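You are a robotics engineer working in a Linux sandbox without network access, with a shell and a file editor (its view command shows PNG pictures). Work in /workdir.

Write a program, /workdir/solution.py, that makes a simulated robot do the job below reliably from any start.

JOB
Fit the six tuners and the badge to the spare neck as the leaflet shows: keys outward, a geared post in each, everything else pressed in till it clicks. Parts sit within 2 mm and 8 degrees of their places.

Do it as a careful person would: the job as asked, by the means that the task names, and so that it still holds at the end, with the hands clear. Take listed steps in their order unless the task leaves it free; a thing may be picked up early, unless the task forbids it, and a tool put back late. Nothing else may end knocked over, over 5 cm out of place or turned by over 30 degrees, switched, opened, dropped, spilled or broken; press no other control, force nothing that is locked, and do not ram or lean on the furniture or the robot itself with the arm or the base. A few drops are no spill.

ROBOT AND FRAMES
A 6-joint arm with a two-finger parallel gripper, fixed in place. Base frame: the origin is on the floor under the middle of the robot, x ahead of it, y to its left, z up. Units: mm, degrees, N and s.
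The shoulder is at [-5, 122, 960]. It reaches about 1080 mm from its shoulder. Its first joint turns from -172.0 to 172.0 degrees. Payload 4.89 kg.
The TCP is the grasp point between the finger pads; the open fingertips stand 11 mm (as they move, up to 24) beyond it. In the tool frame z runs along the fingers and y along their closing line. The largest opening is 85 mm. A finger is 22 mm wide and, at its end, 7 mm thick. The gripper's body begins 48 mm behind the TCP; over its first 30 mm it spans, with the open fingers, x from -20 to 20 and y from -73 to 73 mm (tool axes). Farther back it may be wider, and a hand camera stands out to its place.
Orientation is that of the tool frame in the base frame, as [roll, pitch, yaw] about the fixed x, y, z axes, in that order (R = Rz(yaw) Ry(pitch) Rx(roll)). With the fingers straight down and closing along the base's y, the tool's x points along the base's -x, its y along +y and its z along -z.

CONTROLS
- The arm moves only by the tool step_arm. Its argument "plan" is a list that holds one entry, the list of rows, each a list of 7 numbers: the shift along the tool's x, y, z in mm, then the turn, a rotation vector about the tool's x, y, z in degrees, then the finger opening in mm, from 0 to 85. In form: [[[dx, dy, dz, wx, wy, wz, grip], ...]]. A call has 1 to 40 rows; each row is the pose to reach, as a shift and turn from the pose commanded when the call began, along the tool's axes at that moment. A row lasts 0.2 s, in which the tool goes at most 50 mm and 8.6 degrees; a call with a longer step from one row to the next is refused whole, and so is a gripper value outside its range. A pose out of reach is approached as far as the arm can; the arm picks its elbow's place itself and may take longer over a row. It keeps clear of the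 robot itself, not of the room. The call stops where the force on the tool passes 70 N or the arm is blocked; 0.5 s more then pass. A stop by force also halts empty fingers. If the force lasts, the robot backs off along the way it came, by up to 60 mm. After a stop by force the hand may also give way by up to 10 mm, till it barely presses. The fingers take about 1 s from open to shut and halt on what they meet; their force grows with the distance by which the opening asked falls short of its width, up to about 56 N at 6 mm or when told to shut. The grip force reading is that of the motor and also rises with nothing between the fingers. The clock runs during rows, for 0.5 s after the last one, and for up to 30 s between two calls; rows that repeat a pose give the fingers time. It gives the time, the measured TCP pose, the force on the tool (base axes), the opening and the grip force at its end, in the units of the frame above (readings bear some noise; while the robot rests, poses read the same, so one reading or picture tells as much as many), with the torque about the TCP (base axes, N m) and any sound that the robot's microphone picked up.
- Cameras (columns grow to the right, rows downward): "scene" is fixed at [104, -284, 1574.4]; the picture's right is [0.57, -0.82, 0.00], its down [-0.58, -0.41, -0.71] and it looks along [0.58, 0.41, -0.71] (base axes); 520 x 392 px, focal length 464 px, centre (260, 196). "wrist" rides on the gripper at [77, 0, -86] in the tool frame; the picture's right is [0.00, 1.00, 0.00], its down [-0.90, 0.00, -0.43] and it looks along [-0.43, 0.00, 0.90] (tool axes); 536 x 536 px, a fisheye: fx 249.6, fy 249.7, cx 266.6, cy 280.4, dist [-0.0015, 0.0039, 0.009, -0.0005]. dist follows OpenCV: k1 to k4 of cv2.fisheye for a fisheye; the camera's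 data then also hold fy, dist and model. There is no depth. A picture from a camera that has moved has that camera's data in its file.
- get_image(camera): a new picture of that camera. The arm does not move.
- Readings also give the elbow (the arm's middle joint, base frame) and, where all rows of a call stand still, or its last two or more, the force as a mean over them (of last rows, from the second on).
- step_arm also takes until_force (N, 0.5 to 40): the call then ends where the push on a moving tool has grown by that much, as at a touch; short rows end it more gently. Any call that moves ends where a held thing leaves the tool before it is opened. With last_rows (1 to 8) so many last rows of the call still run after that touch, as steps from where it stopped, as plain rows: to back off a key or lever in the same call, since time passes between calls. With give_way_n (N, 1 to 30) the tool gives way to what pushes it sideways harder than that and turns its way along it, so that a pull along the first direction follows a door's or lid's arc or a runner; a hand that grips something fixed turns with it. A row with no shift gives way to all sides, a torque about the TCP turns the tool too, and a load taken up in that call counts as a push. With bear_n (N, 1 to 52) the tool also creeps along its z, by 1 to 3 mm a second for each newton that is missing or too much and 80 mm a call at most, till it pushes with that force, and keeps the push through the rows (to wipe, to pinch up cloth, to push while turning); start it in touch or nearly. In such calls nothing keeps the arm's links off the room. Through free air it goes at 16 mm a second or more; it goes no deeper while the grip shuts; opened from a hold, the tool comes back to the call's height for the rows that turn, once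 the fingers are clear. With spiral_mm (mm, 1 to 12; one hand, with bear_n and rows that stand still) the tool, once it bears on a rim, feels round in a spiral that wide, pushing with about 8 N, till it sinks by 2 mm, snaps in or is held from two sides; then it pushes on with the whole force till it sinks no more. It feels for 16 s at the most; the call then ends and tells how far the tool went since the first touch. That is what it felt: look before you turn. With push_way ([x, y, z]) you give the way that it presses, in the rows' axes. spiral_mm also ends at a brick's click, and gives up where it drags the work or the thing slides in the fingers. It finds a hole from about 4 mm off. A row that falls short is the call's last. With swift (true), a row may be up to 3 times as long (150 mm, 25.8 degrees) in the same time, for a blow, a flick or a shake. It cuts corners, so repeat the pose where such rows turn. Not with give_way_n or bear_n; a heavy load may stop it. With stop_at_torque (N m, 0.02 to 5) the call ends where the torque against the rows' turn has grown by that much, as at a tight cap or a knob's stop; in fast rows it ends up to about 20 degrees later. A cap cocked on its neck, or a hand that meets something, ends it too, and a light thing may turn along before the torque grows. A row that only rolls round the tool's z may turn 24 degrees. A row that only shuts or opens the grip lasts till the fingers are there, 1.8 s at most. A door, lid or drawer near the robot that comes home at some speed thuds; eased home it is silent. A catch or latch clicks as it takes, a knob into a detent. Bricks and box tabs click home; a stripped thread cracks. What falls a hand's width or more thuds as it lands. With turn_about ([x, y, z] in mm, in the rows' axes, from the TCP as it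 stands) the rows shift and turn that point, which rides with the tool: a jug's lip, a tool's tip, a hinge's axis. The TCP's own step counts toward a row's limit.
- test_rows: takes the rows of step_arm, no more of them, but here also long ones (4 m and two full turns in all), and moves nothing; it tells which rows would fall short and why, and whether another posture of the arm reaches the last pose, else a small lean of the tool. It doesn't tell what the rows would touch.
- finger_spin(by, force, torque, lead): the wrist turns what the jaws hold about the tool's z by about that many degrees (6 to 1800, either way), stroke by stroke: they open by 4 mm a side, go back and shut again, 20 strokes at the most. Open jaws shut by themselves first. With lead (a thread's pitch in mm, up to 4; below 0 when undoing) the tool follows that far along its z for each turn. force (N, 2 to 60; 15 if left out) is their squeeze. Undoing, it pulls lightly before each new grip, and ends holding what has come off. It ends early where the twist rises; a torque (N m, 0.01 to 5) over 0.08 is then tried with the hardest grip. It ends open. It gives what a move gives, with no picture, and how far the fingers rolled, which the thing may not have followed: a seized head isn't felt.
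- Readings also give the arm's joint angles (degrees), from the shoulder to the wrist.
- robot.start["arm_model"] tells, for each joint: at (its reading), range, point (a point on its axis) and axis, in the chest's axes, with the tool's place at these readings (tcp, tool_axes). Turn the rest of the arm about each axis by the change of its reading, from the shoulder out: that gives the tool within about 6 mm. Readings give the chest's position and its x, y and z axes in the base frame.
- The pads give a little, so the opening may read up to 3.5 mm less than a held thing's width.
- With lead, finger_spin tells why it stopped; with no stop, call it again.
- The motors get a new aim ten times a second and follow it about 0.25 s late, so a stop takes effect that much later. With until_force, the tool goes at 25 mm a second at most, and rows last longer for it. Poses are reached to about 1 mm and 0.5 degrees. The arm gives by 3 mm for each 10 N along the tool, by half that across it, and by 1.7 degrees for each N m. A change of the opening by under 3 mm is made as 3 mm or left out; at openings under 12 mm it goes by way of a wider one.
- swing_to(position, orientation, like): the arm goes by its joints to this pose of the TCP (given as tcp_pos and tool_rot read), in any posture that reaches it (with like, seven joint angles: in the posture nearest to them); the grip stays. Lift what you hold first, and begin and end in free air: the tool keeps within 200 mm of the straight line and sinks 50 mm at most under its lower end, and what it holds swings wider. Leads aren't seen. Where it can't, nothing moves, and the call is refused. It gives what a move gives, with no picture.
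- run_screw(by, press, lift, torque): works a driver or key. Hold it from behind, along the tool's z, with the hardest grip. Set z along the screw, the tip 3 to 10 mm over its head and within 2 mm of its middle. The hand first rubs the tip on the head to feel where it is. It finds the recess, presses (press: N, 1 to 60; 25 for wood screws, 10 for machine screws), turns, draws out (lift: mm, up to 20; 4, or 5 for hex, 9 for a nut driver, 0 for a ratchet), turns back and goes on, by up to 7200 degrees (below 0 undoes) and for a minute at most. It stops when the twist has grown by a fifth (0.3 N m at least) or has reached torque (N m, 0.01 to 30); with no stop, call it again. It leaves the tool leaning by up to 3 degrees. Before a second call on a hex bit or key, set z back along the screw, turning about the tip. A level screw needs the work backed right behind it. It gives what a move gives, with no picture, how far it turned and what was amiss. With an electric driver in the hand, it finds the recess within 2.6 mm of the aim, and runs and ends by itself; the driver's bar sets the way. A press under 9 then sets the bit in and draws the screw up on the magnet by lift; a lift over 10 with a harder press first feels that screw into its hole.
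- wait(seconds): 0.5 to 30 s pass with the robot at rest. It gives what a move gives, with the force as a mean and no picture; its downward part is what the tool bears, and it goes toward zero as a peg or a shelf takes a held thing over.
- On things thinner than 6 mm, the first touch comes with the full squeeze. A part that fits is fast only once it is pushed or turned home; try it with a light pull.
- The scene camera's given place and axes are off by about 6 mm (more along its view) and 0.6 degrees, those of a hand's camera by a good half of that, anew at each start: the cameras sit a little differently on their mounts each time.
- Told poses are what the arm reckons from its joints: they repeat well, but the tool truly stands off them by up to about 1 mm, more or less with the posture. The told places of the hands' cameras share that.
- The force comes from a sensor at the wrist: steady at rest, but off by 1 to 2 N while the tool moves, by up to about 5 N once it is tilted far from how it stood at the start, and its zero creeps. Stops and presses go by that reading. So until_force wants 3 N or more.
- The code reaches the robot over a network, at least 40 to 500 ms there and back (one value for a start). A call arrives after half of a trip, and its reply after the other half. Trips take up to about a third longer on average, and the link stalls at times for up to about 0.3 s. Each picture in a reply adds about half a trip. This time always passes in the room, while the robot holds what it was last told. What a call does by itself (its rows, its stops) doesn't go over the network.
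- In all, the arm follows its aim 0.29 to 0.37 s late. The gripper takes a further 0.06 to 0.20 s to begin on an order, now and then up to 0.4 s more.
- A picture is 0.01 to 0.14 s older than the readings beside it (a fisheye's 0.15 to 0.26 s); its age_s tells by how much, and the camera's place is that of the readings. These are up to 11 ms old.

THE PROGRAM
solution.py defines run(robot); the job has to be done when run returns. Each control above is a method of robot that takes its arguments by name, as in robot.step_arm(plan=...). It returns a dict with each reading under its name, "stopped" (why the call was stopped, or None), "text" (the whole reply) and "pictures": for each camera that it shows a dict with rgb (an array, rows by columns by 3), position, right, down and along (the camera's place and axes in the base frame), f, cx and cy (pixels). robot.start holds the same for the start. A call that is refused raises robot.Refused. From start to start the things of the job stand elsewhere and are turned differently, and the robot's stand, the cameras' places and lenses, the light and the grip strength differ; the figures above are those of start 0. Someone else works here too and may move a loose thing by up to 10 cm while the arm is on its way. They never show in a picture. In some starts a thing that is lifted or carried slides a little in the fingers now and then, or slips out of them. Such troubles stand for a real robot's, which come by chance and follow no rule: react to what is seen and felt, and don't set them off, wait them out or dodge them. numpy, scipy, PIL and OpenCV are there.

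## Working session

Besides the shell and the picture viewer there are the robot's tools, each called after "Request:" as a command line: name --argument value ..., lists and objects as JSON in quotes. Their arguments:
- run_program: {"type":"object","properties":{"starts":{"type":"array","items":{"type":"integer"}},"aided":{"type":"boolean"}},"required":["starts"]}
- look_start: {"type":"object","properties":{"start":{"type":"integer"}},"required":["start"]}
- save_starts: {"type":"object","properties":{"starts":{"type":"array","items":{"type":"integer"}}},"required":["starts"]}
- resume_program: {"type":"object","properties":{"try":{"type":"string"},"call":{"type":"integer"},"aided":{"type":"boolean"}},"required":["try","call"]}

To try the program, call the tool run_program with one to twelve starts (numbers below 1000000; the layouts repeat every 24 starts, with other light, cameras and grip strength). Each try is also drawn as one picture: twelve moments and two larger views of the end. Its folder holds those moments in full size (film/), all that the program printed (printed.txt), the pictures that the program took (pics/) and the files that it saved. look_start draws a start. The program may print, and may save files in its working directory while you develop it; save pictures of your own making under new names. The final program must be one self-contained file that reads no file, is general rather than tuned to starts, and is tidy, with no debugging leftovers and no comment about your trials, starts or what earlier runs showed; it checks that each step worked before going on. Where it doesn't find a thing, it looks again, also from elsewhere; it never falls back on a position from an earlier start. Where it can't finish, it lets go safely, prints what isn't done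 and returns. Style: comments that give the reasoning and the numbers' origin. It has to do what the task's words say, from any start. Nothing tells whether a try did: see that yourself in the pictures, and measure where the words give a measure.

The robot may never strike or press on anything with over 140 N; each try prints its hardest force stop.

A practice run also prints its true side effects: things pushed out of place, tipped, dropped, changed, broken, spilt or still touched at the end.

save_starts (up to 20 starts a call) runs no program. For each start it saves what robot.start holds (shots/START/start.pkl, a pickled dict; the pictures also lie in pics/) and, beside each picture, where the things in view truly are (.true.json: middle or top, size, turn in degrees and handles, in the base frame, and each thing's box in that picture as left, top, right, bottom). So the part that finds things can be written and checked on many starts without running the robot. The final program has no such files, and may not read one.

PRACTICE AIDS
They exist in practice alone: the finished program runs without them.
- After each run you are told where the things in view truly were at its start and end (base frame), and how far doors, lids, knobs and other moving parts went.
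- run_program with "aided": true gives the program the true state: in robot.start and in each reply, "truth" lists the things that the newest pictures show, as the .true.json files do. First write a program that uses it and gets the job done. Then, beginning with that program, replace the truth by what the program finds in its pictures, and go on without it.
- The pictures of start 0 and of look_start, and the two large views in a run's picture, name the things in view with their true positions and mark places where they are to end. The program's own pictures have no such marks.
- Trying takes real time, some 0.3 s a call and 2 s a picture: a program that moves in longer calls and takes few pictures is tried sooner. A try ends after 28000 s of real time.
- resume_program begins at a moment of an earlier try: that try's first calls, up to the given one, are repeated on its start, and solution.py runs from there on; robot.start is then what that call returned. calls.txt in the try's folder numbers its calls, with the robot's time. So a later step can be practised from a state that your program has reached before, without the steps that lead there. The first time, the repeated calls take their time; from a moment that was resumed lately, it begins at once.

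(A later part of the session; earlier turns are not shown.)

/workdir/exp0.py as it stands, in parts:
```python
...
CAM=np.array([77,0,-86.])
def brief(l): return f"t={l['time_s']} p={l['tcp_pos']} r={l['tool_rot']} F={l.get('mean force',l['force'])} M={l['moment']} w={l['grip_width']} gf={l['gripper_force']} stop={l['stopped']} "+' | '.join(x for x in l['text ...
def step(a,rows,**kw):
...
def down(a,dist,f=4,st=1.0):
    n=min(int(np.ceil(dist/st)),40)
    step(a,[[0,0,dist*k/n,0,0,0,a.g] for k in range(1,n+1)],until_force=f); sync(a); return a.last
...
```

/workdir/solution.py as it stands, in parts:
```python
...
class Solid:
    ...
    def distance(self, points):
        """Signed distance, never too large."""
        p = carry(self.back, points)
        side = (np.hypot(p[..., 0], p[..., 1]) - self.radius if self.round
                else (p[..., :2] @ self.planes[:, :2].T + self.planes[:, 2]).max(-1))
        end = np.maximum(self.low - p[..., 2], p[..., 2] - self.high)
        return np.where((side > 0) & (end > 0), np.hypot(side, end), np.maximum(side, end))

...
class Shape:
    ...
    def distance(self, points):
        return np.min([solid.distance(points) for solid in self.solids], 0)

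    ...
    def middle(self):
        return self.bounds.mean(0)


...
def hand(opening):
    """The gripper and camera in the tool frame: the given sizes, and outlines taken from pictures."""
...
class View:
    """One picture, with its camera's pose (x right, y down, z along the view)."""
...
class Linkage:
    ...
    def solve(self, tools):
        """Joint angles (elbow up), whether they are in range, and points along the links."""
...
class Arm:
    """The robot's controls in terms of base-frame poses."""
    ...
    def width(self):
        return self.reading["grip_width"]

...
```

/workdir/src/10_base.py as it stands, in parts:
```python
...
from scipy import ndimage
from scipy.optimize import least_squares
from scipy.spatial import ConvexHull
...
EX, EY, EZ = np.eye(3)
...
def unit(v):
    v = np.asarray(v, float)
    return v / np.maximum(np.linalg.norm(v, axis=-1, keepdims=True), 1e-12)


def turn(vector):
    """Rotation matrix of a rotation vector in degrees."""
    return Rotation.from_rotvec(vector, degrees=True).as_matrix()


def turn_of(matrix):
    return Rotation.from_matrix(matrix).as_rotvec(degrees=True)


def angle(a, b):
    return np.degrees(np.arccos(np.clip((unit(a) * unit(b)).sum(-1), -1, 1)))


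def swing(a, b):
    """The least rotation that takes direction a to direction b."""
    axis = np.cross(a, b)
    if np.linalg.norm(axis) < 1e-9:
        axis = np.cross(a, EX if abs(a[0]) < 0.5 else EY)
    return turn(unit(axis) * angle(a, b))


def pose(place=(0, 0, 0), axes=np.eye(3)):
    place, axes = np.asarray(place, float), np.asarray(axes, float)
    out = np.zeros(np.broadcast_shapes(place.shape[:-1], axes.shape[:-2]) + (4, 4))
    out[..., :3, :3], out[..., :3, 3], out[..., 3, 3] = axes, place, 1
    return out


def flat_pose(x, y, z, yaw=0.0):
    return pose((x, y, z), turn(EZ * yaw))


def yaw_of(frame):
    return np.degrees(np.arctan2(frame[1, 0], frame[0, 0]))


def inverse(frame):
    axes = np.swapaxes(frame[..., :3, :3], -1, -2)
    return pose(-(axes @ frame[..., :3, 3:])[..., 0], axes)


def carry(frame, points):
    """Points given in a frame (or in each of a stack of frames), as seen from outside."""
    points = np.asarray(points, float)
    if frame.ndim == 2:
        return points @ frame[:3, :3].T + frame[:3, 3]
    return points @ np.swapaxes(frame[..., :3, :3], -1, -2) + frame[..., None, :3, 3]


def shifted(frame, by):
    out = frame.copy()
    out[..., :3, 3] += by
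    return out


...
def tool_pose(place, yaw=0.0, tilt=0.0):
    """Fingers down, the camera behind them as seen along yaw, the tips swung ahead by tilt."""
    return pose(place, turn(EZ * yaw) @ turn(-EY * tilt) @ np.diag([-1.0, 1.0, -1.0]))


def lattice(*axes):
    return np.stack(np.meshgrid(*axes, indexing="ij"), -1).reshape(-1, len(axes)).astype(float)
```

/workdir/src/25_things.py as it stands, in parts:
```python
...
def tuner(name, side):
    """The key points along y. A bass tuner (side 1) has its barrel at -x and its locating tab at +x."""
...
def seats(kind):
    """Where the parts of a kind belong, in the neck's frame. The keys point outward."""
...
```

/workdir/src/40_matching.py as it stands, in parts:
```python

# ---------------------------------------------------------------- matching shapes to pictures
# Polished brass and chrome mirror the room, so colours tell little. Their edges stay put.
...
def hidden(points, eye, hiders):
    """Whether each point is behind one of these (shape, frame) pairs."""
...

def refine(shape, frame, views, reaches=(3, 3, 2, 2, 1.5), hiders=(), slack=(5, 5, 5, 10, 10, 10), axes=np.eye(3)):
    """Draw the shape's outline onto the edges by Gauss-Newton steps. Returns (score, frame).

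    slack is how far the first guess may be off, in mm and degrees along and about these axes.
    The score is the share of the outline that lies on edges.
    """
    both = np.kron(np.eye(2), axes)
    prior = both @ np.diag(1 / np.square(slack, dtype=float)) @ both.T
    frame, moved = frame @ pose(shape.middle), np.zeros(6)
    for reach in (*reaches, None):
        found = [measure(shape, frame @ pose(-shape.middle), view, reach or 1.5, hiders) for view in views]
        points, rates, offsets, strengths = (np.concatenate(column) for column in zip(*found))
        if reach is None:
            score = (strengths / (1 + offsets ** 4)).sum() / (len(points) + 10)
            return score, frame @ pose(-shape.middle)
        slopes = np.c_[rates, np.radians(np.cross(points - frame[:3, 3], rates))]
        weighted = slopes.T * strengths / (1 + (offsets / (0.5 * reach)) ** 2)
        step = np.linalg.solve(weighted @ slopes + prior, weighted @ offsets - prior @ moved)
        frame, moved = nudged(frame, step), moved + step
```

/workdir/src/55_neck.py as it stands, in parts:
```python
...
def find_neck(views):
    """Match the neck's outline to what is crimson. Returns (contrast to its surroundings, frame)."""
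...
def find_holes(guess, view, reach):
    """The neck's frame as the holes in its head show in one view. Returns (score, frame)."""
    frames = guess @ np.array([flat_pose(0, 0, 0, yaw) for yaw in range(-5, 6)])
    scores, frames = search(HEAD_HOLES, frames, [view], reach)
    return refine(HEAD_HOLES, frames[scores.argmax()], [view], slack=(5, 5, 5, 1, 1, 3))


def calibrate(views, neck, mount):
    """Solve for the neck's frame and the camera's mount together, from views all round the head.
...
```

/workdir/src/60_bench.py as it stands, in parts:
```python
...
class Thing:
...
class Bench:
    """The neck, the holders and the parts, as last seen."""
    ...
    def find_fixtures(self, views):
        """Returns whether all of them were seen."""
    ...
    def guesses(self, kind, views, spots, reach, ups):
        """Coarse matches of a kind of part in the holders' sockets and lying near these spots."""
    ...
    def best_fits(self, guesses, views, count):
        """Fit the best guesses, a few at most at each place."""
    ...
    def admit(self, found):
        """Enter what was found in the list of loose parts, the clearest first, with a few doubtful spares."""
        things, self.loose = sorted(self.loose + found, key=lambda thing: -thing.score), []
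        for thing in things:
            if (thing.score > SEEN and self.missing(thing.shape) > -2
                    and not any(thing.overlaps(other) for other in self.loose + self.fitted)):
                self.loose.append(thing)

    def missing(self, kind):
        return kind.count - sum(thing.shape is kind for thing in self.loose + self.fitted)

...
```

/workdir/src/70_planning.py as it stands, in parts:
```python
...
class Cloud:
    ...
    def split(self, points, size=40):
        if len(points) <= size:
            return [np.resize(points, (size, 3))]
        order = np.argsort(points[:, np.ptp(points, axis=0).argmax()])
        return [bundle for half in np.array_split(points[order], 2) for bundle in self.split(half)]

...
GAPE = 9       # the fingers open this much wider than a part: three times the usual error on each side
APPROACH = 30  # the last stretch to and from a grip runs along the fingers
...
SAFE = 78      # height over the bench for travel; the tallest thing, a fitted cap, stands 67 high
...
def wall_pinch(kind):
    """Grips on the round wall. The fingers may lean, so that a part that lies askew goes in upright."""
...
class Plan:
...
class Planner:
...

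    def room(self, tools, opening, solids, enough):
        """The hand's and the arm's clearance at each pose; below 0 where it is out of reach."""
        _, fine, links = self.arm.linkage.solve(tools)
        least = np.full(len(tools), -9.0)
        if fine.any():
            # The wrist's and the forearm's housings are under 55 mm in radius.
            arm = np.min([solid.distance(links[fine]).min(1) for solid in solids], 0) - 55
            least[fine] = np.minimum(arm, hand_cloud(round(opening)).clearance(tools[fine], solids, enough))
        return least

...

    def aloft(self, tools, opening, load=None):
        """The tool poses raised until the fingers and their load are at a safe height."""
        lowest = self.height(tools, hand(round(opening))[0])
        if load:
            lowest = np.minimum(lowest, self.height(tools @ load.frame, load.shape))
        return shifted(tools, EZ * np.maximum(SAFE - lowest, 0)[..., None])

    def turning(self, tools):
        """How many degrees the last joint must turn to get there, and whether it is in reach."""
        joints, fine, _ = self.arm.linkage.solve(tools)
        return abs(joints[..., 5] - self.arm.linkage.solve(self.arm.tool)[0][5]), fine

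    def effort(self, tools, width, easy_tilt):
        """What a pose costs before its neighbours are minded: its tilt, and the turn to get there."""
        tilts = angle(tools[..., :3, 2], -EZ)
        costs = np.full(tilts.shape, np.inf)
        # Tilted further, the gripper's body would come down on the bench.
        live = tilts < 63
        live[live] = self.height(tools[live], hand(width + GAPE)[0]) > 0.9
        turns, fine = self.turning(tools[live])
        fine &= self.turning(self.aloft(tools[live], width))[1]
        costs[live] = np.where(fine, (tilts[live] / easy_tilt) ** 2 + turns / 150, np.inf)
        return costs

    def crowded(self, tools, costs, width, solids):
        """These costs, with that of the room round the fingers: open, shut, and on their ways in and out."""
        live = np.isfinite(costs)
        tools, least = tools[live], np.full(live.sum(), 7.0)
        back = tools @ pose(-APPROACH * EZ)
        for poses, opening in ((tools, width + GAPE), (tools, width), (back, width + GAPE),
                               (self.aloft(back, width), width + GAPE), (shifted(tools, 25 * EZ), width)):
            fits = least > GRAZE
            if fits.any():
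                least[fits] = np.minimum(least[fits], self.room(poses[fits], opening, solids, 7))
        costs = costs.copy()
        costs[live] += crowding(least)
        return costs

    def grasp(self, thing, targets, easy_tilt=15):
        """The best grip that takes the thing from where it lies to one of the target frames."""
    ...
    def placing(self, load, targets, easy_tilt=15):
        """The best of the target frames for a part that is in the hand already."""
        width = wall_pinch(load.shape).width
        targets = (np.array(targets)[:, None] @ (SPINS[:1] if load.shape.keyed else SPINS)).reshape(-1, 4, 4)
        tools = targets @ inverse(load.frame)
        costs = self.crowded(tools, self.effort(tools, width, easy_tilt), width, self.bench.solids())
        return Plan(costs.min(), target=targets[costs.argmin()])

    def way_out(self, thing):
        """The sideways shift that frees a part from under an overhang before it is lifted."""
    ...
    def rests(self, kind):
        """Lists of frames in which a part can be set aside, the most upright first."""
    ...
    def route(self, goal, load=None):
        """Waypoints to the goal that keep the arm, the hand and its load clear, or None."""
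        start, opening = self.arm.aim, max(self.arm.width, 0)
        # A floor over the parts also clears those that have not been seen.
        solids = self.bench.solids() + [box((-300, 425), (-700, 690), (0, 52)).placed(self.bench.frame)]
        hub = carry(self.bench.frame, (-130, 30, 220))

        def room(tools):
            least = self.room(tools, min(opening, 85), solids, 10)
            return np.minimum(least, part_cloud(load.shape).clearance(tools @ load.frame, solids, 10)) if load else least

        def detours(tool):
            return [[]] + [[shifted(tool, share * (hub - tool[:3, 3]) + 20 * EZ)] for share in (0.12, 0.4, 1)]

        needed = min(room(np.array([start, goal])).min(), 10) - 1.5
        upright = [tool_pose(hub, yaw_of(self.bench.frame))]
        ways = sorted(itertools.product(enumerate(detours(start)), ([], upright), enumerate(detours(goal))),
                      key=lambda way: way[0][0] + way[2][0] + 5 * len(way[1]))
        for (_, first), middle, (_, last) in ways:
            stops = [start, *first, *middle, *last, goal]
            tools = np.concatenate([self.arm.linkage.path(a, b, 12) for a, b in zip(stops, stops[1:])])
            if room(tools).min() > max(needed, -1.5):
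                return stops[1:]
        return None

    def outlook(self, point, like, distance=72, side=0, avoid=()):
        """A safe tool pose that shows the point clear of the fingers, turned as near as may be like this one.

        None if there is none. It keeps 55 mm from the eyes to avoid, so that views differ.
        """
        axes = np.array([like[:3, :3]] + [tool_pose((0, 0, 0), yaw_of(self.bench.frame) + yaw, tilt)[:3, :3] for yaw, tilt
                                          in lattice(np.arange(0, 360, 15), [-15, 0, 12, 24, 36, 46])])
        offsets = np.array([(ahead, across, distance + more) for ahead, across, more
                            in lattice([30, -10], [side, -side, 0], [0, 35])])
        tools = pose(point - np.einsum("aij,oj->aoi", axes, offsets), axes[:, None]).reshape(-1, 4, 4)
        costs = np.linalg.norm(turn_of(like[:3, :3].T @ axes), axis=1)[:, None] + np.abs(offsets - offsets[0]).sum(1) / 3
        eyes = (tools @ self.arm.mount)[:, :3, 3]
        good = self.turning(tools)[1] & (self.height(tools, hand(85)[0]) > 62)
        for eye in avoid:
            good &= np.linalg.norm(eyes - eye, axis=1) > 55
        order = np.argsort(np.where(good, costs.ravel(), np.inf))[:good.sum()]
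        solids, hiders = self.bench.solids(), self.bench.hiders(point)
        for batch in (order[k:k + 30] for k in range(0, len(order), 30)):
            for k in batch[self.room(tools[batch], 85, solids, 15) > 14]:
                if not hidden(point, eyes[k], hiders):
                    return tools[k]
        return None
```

```bash
cd /workdir; python - <<'E'
s=open('src/70_planning.py').read()
a=s.index('    def aloft('); b=s.index('    def turning(')
s=s[:a]+'''    def aloft(self, tools, load=None):
        """The tool poses raised until the fingers, open or shut, and their load are at a safe height."""
        lowest = np.minimum(self.height(tools, hand(85)[0]), self.height(tools, hand(13)[0]))
        if load:
            lowest = np.minimum(lowest, self.height(tools @ load.frame, load.shape))
        return shifted(tools, EZ * np.maximum(SAFE - lowest, 0)[..., None])

'''+s[b:]
s=s.replace('self.aloft(tools[live], width)','self.aloft(tools[live])').replace('self.aloft(back, width)','self.aloft(back)')
a=s.index('    def outlook(')
s=s[:a]+'''    def outlook(self, point, like, distance, side=0, avoid=()):
        """A safe tool pose that shows the point clear of the fingers, turned as near as may be like this one.

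        None if there is none. It keeps 55 mm from the eyes to avoid, so that views differ.
        """
        axes = np.array([like[:3, :3]] + [tool_pose((0, 0, 0), yaw_of(self.bench.frame) + yaw, tilt)[:3, :3] for yaw, tilt
                                          in lattice(np.arange(0, 360, 15), [-15, 0, 12, 24, 36, 46])])
        offsets = np.array([(ahead, across, distance + more) for ahead, across, more
                            in lattice([30, -10], [side, -side, 0], [0, 35])])
        tools = self.aloft(pose(point - np.einsum("aij,oj->aoi", axes, offsets), axes[:, None]).reshape(-1, 4, 4))
        costs = np.linalg.norm(turn_of(like[:3, :3].T @ axes), axis=1)[:, None] + np.abs(offsets - offsets[0]).sum(1) / 3
        eyes = (tools @ self.arm.mount)[:, :3, 3]
        good = self.turning(tools)[1]
        for eye in avoid:
            good &= np.linalg.norm(eyes - eye, axis=1) > 55
        order = np.argsort(np.where(good, costs.ravel(), np.inf))[:good.sum()]
        solids, hiders = self.bench.solids(), self.bench.hiders(point)
        for batch in (order[k:k + 30] for k in range(0, len(order), 30)):
            for k in batch[self.room(tools[batch], 85, solids, 12) > 10]:
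                if not hidden(point, eyes[k], hiders):
                    return tools[k]
        return None
'''
s=s.replace('start, opening = self.arm.aim, max(self.arm.width, 0)','start, opening = self.arm.aim, np.clip(self.arm.width, 0, 85)').replace('min(opening, 85), solids','opening, solids')
open('src/70_planning.py','w').write(s)
s=open('src/40_matching.py').read()
s=s.replace('''slack=(5, 5, 5, 10, 10, 10), axes=np.eye(3)):''','''slack=(5, 5, 5, 10, 10, 10), axes=np.eye(6)):''')
s=s.replace('''    both = np.kron(np.eye(2), axes)
    prior = both @ np.diag(1 / np.square(slack, dtype=float)) @ both.T
''','''    prior = axes @ np.diag(1 / np.square(slack, dtype=float)) @ axes.T
''')
open('src/40_matching.py','w').write(s)
s=open('src/10_base.py').read()
s=s.replace('from scipy.optimize','from scipy.linalg import block_diag\nfrom scipy.optimize')
open('src/10_base.py','w').write(s)
E
cat > src/80_job.py <<'E'


# ---------------------------------------------------------------- the hand's work

class Setback(Exception):
    """A step did not work out. The job goes on once the hand is free and has looked again."""


def between_pads(kind, frame):
    """A part's frame in the tool's, once the flat pads have centred its round wall."""
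    centre = np.mean(kind.wall[1:]) * EZ
    axes = swing(frame[:3, 2], frame[:3, 2] * (1, 0, 1)) @ frame[:3, :3]
    return pose(carry(frame, centre) * (1, 0, 1) - axes @ centre, axes)


class Worker:
    """Looking, taking and putting. Each step checks its outcome and raises Setback if it is wrong."""

    def __init__(self, arm, bench):
        self.arm, self.bench, self.planner = arm, bench, Planner(arm, bench)
        self.load = None  # the part in the hand, in the tool's frame

    def check_load(self):
        if self.load and abs(self.arm.width - 2 * self.load.shape.wall[0]) > 2.5:
            raise Setback(f"the {self.load.shape.name} is not in the fingers as it should be")

    def move(self, *goals):
        stopped = self.arm.move(*goals)
        self.check_load()
        if stopped:
            raise Setback(stopped)

    def feel(self, *goals, force=5, pace=2.0):
        """Creep through the goals until something is touched. Returns how far it fell short.

        At 2 mm a row the arm's lag lets it run on by 3 mm, which it yields under 10 N.
        """
        self.arm.move(*goals, pace=pace, until_force=force)
        self.check_load()
        return np.linalg.norm(self.arm.tool[:3, 3] - goals[-1][:3, 3])

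    def travel(self, goal):
        stops = self.planner.route(goal, self.load)
        if stops is None:
            raise Setback("there is no clear way")
        self.move(*stops)

    def retreat(self):
        """Draw the open fingers back and up."""
        back = self.arm.aim @ pose(-APPROACH * EZ)
        self.move(back, self.planner.aloft(back))

    def look_at(self, point, like, distance, sides=(0,)):
        """Views of the point, one for each of these offsets to the side, as far as they can be had."""
        views = []
        for side in sides:
            goal = self.planner.outlook(point, like, distance, side, [view.eye for view in views])
            if goal is not None:
                self.travel(goal)
                if self.arm.opening < 85:
                    self.arm.grip(85)
                views.append(self.arm.look())
        return views

    def take(self, thing, pick):
        """Grip a loose part with the tool at pick, and lift it."""
        kind, width = thing.shape, wall_pinch(thing.shape).width
        grip = inverse(thing.frame) @ pick
        back = pick @ pose(-APPROACH * EZ)
        self.arm.grip(width + GAPE)
        self.travel(self.planner.aloft(back))
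        self.move(back)
        # A last look from this posture cancels the arm's own error, and shows if the part has been moved.
        # One view cannot tell the height, so that is kept.
        score, frame = refine(kind, thing.frame, [self.arm.look()], hiders=self.bench.hiders(thing.middle),
                              slack=(2, 2, 0.02, 0.02, 0.02, 3))
        if score < 0.4 * thing.score:
            raise Setback(f"the {kind.name} is no longer where it was")
        if self.feel(frame @ grip @ pose(-APPROACH / 2 * EZ), frame @ grip) > 3:
            raise Setback(f"the fingers met something on their way to the {kind.name}")
        self.arm.grip(0)
        self.bench.loose.remove(thing)
        self.load = Thing(kind, between_pads(kind, inverse(self.arm.tool) @ frame), thing.score)
        self.check_load()
        free = shifted(self.arm.aim, self.planner.way_out(thing) + 2 * EZ)
        if self.feel(free, self.planner.aloft(free, self.load), force=20, pace=5) > 5:
            raise Setback(f"the {kind.name} is caught on something")

    def regard_load(self):
        """Measure how the part sits in the fingers, as it may have slid.

        Only shifts across the line of sight show. The pads let it turn about their closing line and its own axis.
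        """
        kind, frame = self.load.shape, self.load.frame
        view, tool = self.arm.look(), self.arm.tool
        sight = unit((self.load.middle - self.arm.mount[:3, 3]) * (1, 0, 1))
        axes = block_diag(*(tool[:3, :3] @ np.array([np.cross(EY, way), EY, way]).T for way in (sight, frame[:3, 2])))
        score, found = refine(kind, tool @ frame, [view], slack=(3, 0.1, 0.05, 0.1, 5, 5), axes=axes)
        self.load = Thing(kind, between_pads(kind, inverse(tool) @ found), score)

    def lower(self, target):
        """Bring the load over the target frame and down until it touches. Returns how far it fell short."""
        over = shifted(target, EZ * (self.load.shape.lead + 6))
        self.travel(self.planner.aloft(over @ inverse(self.load.frame), self.load))
        self.regard_load()
        return self.feel(over @ inverse(self.load.frame), target @ inverse(self.load.frame))

    def press(self, force, rows=None, **options):
        """Bear straight down."""
        way = self.arm.aim[:3, :3].T @ -EZ
        self.arm.send([self.arm.aim] * 5 if rows is None else rows, bear_n=force, push_way=way.tolist(), **options)
        self.check_load()

    def release(self):
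        """Let go and draw back. Returns the part where it was let go."""
        thing = Thing(self.load.shape, self.arm.tool @ self.load.frame, self.load.score)
        self.load = None
        self.arm.grip(wall_pinch(thing.shape).width + GAPE)
        self.retreat()
        return thing

    def set_down(self, target):
        """Put the load on the bench, or a post into a hole, without pressing."""
        short = self.lower(target)
        if short > 4 and self.load.shape is POST and target[2, 2] > 0.99:
            self.press(10, spiral_mm=4)
            short = self.planner.height(self.arm.tool @ self.load.frame, POST) - self.planner.height(target, POST)
        if short > 4:
            raise Setback(f"the {self.load.shape.name} does not go down")
        return self.release()

    def press_home(self, target):
        """Press the load into its seat until it clicks."""
        snaps = self.arm.snaps
        self.lower(target)
        # Push fits take up to 45 N; the lighter push comes first, so that a part on the rim does not swivel.
        for force, spiral in ((30, 3), (52, 5)):
            if self.arm.snaps == snaps:
                self.press(force, spiral_mm=spiral)
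        if self.arm.snaps == snaps:
            raise Setback(f"the {self.load.shape.name} does not click")
        return self.release()


# ---------------------------------------------------------------- the job

def locate(arm):
    """Find the neck and calibrate the hand's camera on it. Returns (the neck's frame, the views taken)."""
    def look_from(neck, eye, yaw=0, tilt=0):
        goal = neck @ tool_pose((0, 0, 0), yaw, tilt)
        goal[:3, 3] = carry(neck, eye) - goal[:3, :3] @ arm.mount[:3, 3]
        if not arm.linkage.solve(goal)[1]:
            return []
        stopped = arm.move(goal)
        if stopped:
            raise Setback(stopped)
        return [arm.look()]

    # The neck's contrast is 0.45 or more; the red carpet reaches 0.25.
    contrast, neck = find_neck([View(picture) for picture in arm.robot.start["pictures"].values()])
    for along in (60, -40, 160):
        if contrast < 0.3:
            neck = flat_pose(*(arm.linkage.base + (700, along, 0))[:2], BENCH_HEIGHT)
        contrast, neck = find_neck(look_from(neck, (-120, along, 320)) or [arm.look()])
        if contrast < 0.3:
            continue
        views = []
        for yaw, tilt, height in ((0, 0, 210), (60, 22, 175), (75, 0, 195), (140, 0, 195), (0, -12, 220),
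                                  (-140, 0, 195), (-75, 0, 195), (-60, 22, 175), (0, 25, 165)):
            views += look_from(neck, turn(EZ * yaw) @ (-45 - 1.5 * tilt, 0, height) - 15 * EY, yaw, tilt)
        holes = max((find_holes(neck, view, 60) for view in views[:3]), key=lambda found: found[0])[1]
        solution = calibrate(views, flat_pose(*holes[:3, 3], yaw_of(holes)), arm.mount)
        if solution:
            neck, arm.mount = solution
            return neck, views
    raise Setback("the neck was not found")


class Job:
    def __init__(self, arm, neck):
        self.arm, self.bench = arm, Bench(neck)
        self.worker = Worker(arm, self.bench)
        self.planner = self.worker.planner
        self.level = neck @ tool_pose((0, 0, 0))
        self.troubles = []  # places where a step went wrong

    def sweep(self, points):
        """One view of each of these points of the bench that lies in the open."""
        return [view for point in points[self.bench.free(points)]
                for view in self.worker.look_at(point, self.level, 135)]

    def survey(self, views=(), kinds=KINDS, thorough=False):
        """Look the whole bench over, in rows close enough for every place to show in several views."""
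        views, ys = list(views), np.arange(-330, 500, 135)
        for rows in ([(-65, ys[::-1]), (-195, ys)], [(65, ys[::-1]), (180, ys)]):
            for x, row in rows:
                views += self.sweep(carry(self.bench.frame, lattice([x], row, [0])))
            # The far rows pass near the leaflet, so it is looked for before them too.
            self.bench.find_fixtures(views)
        self.bench.find_parts(views, kinds, thorough=thorough)

    def search_near(self, point, kind):
        """Look for a part, lying any way, within 130 mm: it may have been moved by 100."""
        around = point * (1, 1, 0) + self.bench.frame[2, 3] * EZ + lattice([-60, 60], [-100, 0, 100], [0]) @ self.bench.frame[:3, :3].T
        views = self.worker.look_at(point, self.level, 90, (45, -45)) + self.sweep(around)
        self.bench.find_parts(views, [kind], point, 130, thorough=True)

    def inspect(self, thing):
        """Look closely from three sides. Returns the part as it really lies."""
        bench, kind = self.bench, thing.shape
        views = self.worker.look_at(thing.middle, self.level, 72, (45, -45, 0))
        bench.loose.remove(thing)
        found = [bench.fit(thing, views)]
        spot = np.array([[*thing.middle[:2], bench.frame[2, 3]]])
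        for rival in KINDS:
            if rival is kind or rival.keyed and kind.keyed:
                found += bench.best_fits(bench.guesses(rival, views, spot, 12, rival.ups), views, 6)
        best = max((one for one in found if np.linalg.norm(one.middle - thing.middle) < 25), key=lambda one: one.score)
        bench.admit([best])
        if best.shape is not kind or best not in bench.loose:
            raise Setback(f"there is no {kind.name} where one was expected")
        return best

    def choose(self, kind):
        """The clearest loose part of this kind, those that gave trouble last."""
        def rank(thing):
            return sum(np.linalg.norm(thing.middle - place) < 25 for place in self.troubles) - thing.score

        if not any(thing.shape is kind for thing in self.bench.loose):
            self.survey(kinds=[kind], thorough=True)
        things = [thing for thing in self.bench.loose if thing.shape is kind]
        if not things:
            raise Setback(f"no {kind.name} is to be seen")
        return min(things, key=rank)

    def plan_aside(self, thing):
        plans = (self.planner.grasp(thing, targets, 35) for targets in self.planner.rests(thing.shape))
        return next((plan for plan in plans if plan.cost < np.inf), Plan())

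    def bring(self, thing, seat, detour):
        """Fit the part, or, if that is harder by more than the detour's cost, set it aside for a better grip."""
        kind = thing.shape
        plan = self.planner.grasp(thing, [shifted(seat, EZ * 10.5 * (kind is POST))]) if seat is not None else Plan()
        aside = self.plan_aside(thing) if plan.cost > detour + 5 else Plan()
        if aside.cost + detour < plan.cost:
            self.worker.take(thing, aside.pick)
            self.bench.loose.append(self.worker.set_down(aside.target))
        elif plan.cost < np.inf:
            self.worker.take(thing, plan.pick)
            (self.worker.set_down if kind is POST else self.worker.press_home)(plan.target)
            self.bench.fitted.append(Thing(kind, seat))
        else:
            raise Setback(f"there is no room to grip the {kind.name}")

    def recover(self, kind, place):
        """Free the hand, and look for the part anew."""
        worker, arm = self.worker, self.arm
        self.troubles.append(place)
        if worker.load and abs(arm.width - 2 * worker.load.shape.wall[0]) < 2.5:
            worker.move(self.planner.aloft(shifted(arm.aim, 5 * EZ), worker.load))
            worker.regard_load()
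            plans = (self.planner.placing(worker.load, targets, 35) for targets in self.planner.rests(kind))
            self.bench.loose.append(worker.set_down(next(plan for plan in plans if plan.cost < np.inf).target))
            return
        if worker.load:
            place, worker.load = carry(arm.tool, worker.load.middle), None
            arm.grip(wall_pinch(kind).width + GAPE)
        if self.planner.aloft(arm.aim)[2, 3] > arm.aim[2, 3] + 3:
            worker.retreat()
        if self.bench.missing(kind) > 0:
            self.search_near(place, kind)

    def fit(self, kind, seat):
        count = len(self.bench.fitted)
        for attempt in range(10):
            place = seat[:3, 3]
            try:
                thing = self.choose(kind)
                place = thing.middle
                self.bring(self.inspect(thing), seat, 10 + 5 * attempt)
            except Setback as setback:
                print("Setback:", setback)
                self.recover(kind, place)
            if len(self.bench.fitted) > count:
                return
        raise Setback(f"a {kind.name} could not be fitted")

    def clear_head(self):
        """Set aside the parts that the fitted keys would cover."""
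        bench = self.bench
        tuners = [Thing(kind, bench.frame @ seat) for kind in (TREBLE, BASS) for seat in seats(kind)]
        for thing in list(bench.loose):
            if min(tuner.distance(np.r_[thing.middle[:2], tuner.middle[2]]) for tuner in tuners) < 35:
                bench.fitted = tuners
                covered = self.plan_aside(thing).cost > 12
                bench.fitted = []
                if covered and thing in bench.loose:
                    try:
                        self.bring(self.inspect(thing), None, 0)
                    except Setback as setback:
                        print("Setback:", setback)
                        self.recover(thing.shape, thing.middle)

    def do(self, views):
        self.survey(views)
        self.clear_head()
        for kind in KINDS:
            for seat in seats(kind):
                self.fit(kind, self.bench.frame @ seat)


def run(robot):
    arm = Arm(robot)
    neck, views = locate(arm)
    job = Job(arm, neck)
    job.do(views)
E
cat > dev.py <<'E'


# ======== DEV ONLY
import pickle, time, traceback
_log = open('dev.log', 'w'); _pics = []; _t0 = time.time(); _S = {'neck': np.eye(4), 'depth': 0}
np.set_printoptions(precision=1, suppress=True, linewidth=200)
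def _p(*a): print('%4.0f' % (time.time() - _t0), ' ' * _S['depth'], *a, file=_log, flush=True)
def _f(x):
    if isinstance(x, Thing):
        f = inverse(_S['neck']) @ x.frame
        return f"<{getattr(x.shape, 'name', '?')} {carry(f, x.shape.middle)} tilt {angle(f[:3, 2], EZ):.0f} key {np.degrees(np.arctan2(f[1, 1], f[0, 1])):.0f} s{x.score:.2f}>"
    if isinstance(x, Plan):
        return f"<plan {x.cost:.1f}" + (f" tilt {angle(x.pick[:3, 2], -EZ):.0f}" if x.pick is not None else '') + '>'
    if isinstance(x, Kind): return x.name
    if isinstance(x, np.ndarray) and x.shape == (4, 4): return f"@{(inverse(_S['neck']) @ x)[:3, 3]}"
    if isinstance(x, np.ndarray) and x.shape == (3,): return f"{carry(inverse(_S['neck']), x)}"
    if isinstance(x, float): return '%.2f' % x
    if isinstance(x, (list, tuple, np.ndarray)): return f'[{len(x)}]'
    return str(x)[:40]
def _wrap(cls, name, before=True, after=True):
    fn = getattr(cls, name)
    def w(self, *a, **k):
        if before: _p('>' + name, *map(_f, a))
        _S['depth'] += 1
        try: r = fn(self, *a, **k)
        except Exception as e:
            _S['depth'] -= 1; _p('!' + name, repr(e)[:150]); raise
        _S['depth'] -= 1
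        if after and r is not None: _p('<' + name, _f(r))
        return r
    setattr(cls, name, w)
for _n in 'survey search_near inspect bring recover fit clear_head'.split(): _wrap(Job, _n)
for _n in 'take lower set_down press_home release'.split(): _wrap(Worker, _n)
for _n in 'grasp placing'.split(): _wrap(Planner, _n, False)
def _dev():
    send, look, init, regard, find_parts = Arm.send, Arm.look, Job.__init__, Worker.regard_load, Bench.find_parts
    def send_(self, tools, **o):
        r = send(self, tools, **o); d = self.reading; _S['calls'] = _S.get('calls', 0) + 1
        if o or r or 'heard' in d['text']:
            extra = [l for l in d['text'].splitlines() if l.startswith(('heard', 'the tool went'))]
            _p(f"send#{_S['calls']} t{d['time_s']}", {k: v for k, v in o.items() if k != 'push_way'}, _f(self.tool), 'off', self.tool[:3, 3] - tools[-1][:3, 3], 'tilt %.0f' % angle(self.tool[:3, 2], -EZ), 'F', d.get('mean force', d['force']), 'w', d['grip_width'], extra, (r or '')[:75])
        return r
    def look_(self):
        r = self.robot.get_image(camera='wrist'); pic = r['pictures']['wrist']; _S['calls'] = _S.get('calls', 0) + 1
        _S['truth'] = r.get('truth'); v = View(pic, self.tool @ self.mount, self.tool, self.width); v.index = len(_pics)
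        _pics.append((pic, self.tool, self.width, r.get('truth')))
        return v
    def init_(self, arm, neck):
        _S['neck'] = neck; _S['job'] = self; _p('neck', neck[:3, 3], yaw_of(neck), 'mount', arm.mount[:3, 3]); init(self, arm, neck)
    def regard_(self):
        a = self.load; regard(self); b = self.load; d = inverse(a.frame) @ b.frame
        _S.setdefault('held', []).append((len(_pics) - 1, KINDS.index(a.shape), a.frame, b.frame))
        tr = [t for t in _S['truth'] or [] if np.linalg.norm(t['centre'] - carry(self.arm.tool, b.middle)) < 15]
        _p(f'regard pic{len(_pics) - 1} s{b.score:.2f} moved', b.middle - a.middle, a.frame[:3, :3] @ turn_of(d[:3, :3]), 'lean %.0f' % angle(b.frame[:3, 2], -EZ),
           *[f"truth-est {self.arm.tool[:3, :3].T @ (t['centre'] - carry(self.arm.tool, b.middle))} tilt {t.get('tilt')} vs {angle((self.arm.tool @ b.frame)[:3, 2], EZ):.0f}" for t in tr])
    def find_parts_(self, *a, **k):
        find_parts(self, *a, **k)
        for kind in a[1]: _p('found', *[_f(t).replace(kind.name, kind.name[:2]) for t in self.loose if t.shape is kind])
    Arm.send, Arm.look, Job.__init__, Worker.regard_load, Bench.find_parts = send_, look_, init_, regard_, find_parts_
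    global refine
    refine0 = refine
    def refine_(shape, frame, views, *a, **k):
        r = refine0(shape, frame, views, *a, **k)
        import sys
        if sys._getframe(1).f_code.co_name == 'take':
            _p(f'lastlook pic{views[0].index} s{r[0]:.2f} moved', carry(r[1], shape.middle) - carry(frame, shape.middle), turn_of(r[1][:3, :3] @ frame[:3, :3].T))
            _S.setdefault('last', []).append((views[0].index, KINDS.index(shape), frame, r[1]))
        return r
    refine = refine_
_dev()
_run = run
def run(robot):
    try: _run(robot)
    except Exception: traceback.print_exc(file=_log); print(traceback.format_exc()[-400:])
    _p('end'); j = _S.get('job')
    pickle.dump(dict(pics=_pics, neck=_S['neck'], mount=j and j.arm.mount, held=_S.get('held'), last=_S.get('last'),
                     fixtures=j and [(list(Bench.USUAL).index(k), t.frame) for k, t in j.bench.fixtures.items()]), open('dev.pkl', 'wb'))
E
cat src/*.py dev.py > solution.py; python -c "import ast;ast.parse(open('solution.py').read())"; df -h /workdir | tail -1; du -sh runs
```

```text
/dev/vda        252G  2.5G   79G   4% /
1.1G	runs
```

Request:
run_program --starts '[0]' --aided true

```text
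start 0: the program ran to its end; ended at 609 s after 273 calls; force stops 0; side effects: tn post treble1 is still touched; picture: runs/011_start0/film.png
truly, at the start (base frame, mm): geared post middle [572.0, -16.0, 762.0], turned -177.0 degrees; geared post middle [776.0, -184.0, 762.0], turned -78.0 degrees; geared post middle [628.0, 111.0, 762.0], turned -118.0 degrees; geared post middle [806.0, 229.0, 762.0], turned -117.0 degrees; geared post middle [812.0, -224.0, 762.0], turned 165.0 degrees; geared post middle [850.0, -43.0, 762.0], turned 156.0 degrees; treble tuner middle [649.0, 482.0, 752.0], turned -72.0 degrees; treble tuner middle [695.0, 368.0, 752.0], turned 150.0 degrees; treble tuner middle [523.0, 82.0, 750.0], turned 44.0 degrees; bass tuner middle [593.0, 372.0, 762.0], turned -90.0 degrees; bass tuner middle [700.0, 478.0, 752.0], turned 176.0 degrees; bass tuner middle [526.0, 308.0, 750.0], turned -4.0 degrees; tuner cap middle [603.0, -127.0, 763.0], turned -90.0 degrees; tuner cap middle [646.0, -127.0, 763.0], turned -90.0 degrees; tuner cap middle [689.0, -127.0, 763.0], turned -90.0 degrees; tuner cap middle [732.0, -127.0, 763.0], turned -90.0 degrees
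truly, at the end (base frame, mm): geared post middle [787.0, 100.0, 781.0], turned -150.0 degrees; geared post middle [776.0, -184.0, 762.0], turned -78.0 degrees; geared post middle [628.0, 111.0, 762.0], turned -118.0 degrees; geared post middle [612.0, -79.0, 799.0], turned -83.0 degrees; geared post middle [787.0, 144.0, 781.0], turned -162.0 degrees; geared post middle [787.0, 56.0, 781.0], turned 93.0 degrees; treble tuner middle [804.0, 52.0, 792.0], turned -90.0 degrees; treble tuner middle [804.0, 96.0, 792.0], turned -91.0 degrees; treble tuner middle [804.0, 141.0, 792.0], turned -89.0 degrees; bass tuner middle [726.0, 97.0, 792.0], turned -90.0 degrees; bass tuner middle [726.0, 52.0, 792.0], turned -88.0 degrees; bass tuner middle [726.0, 141.0, 792.0], turned -90.0 degrees; tuner cap middle [603.0, -127.0, 763.0], turned -90.0 degrees; tuner cap middle [689.0, -127.0, 763.0], turned -90.0 degrees; tuner cap middle [732.0, -127.0, 763.0], turned -90.0 degrees; tuner cap middle [775.0, -127.0, 763.0], turned -90.0 degrees
Setback: the post does not go down
n plans if plan.cost < np.inf).target))
                            ~~~~~~~~~~~~~~~^^^^^^^^^^^^^^^^^^^^^^^^^^^^^^^^^^^^^^^^^^^^^^^^^^^^^^^^^^^
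  File "solution.py", line 1590, in w
    try: r = fn(self, *a, **k)
             ~~^^^^^^^^^^^^^^^
  File "solution.py", line 1378, in set_down
    raise Setback(f"the {self.load.shape.name} does not go down")
<run_path>.Setback: the post does not go down
```

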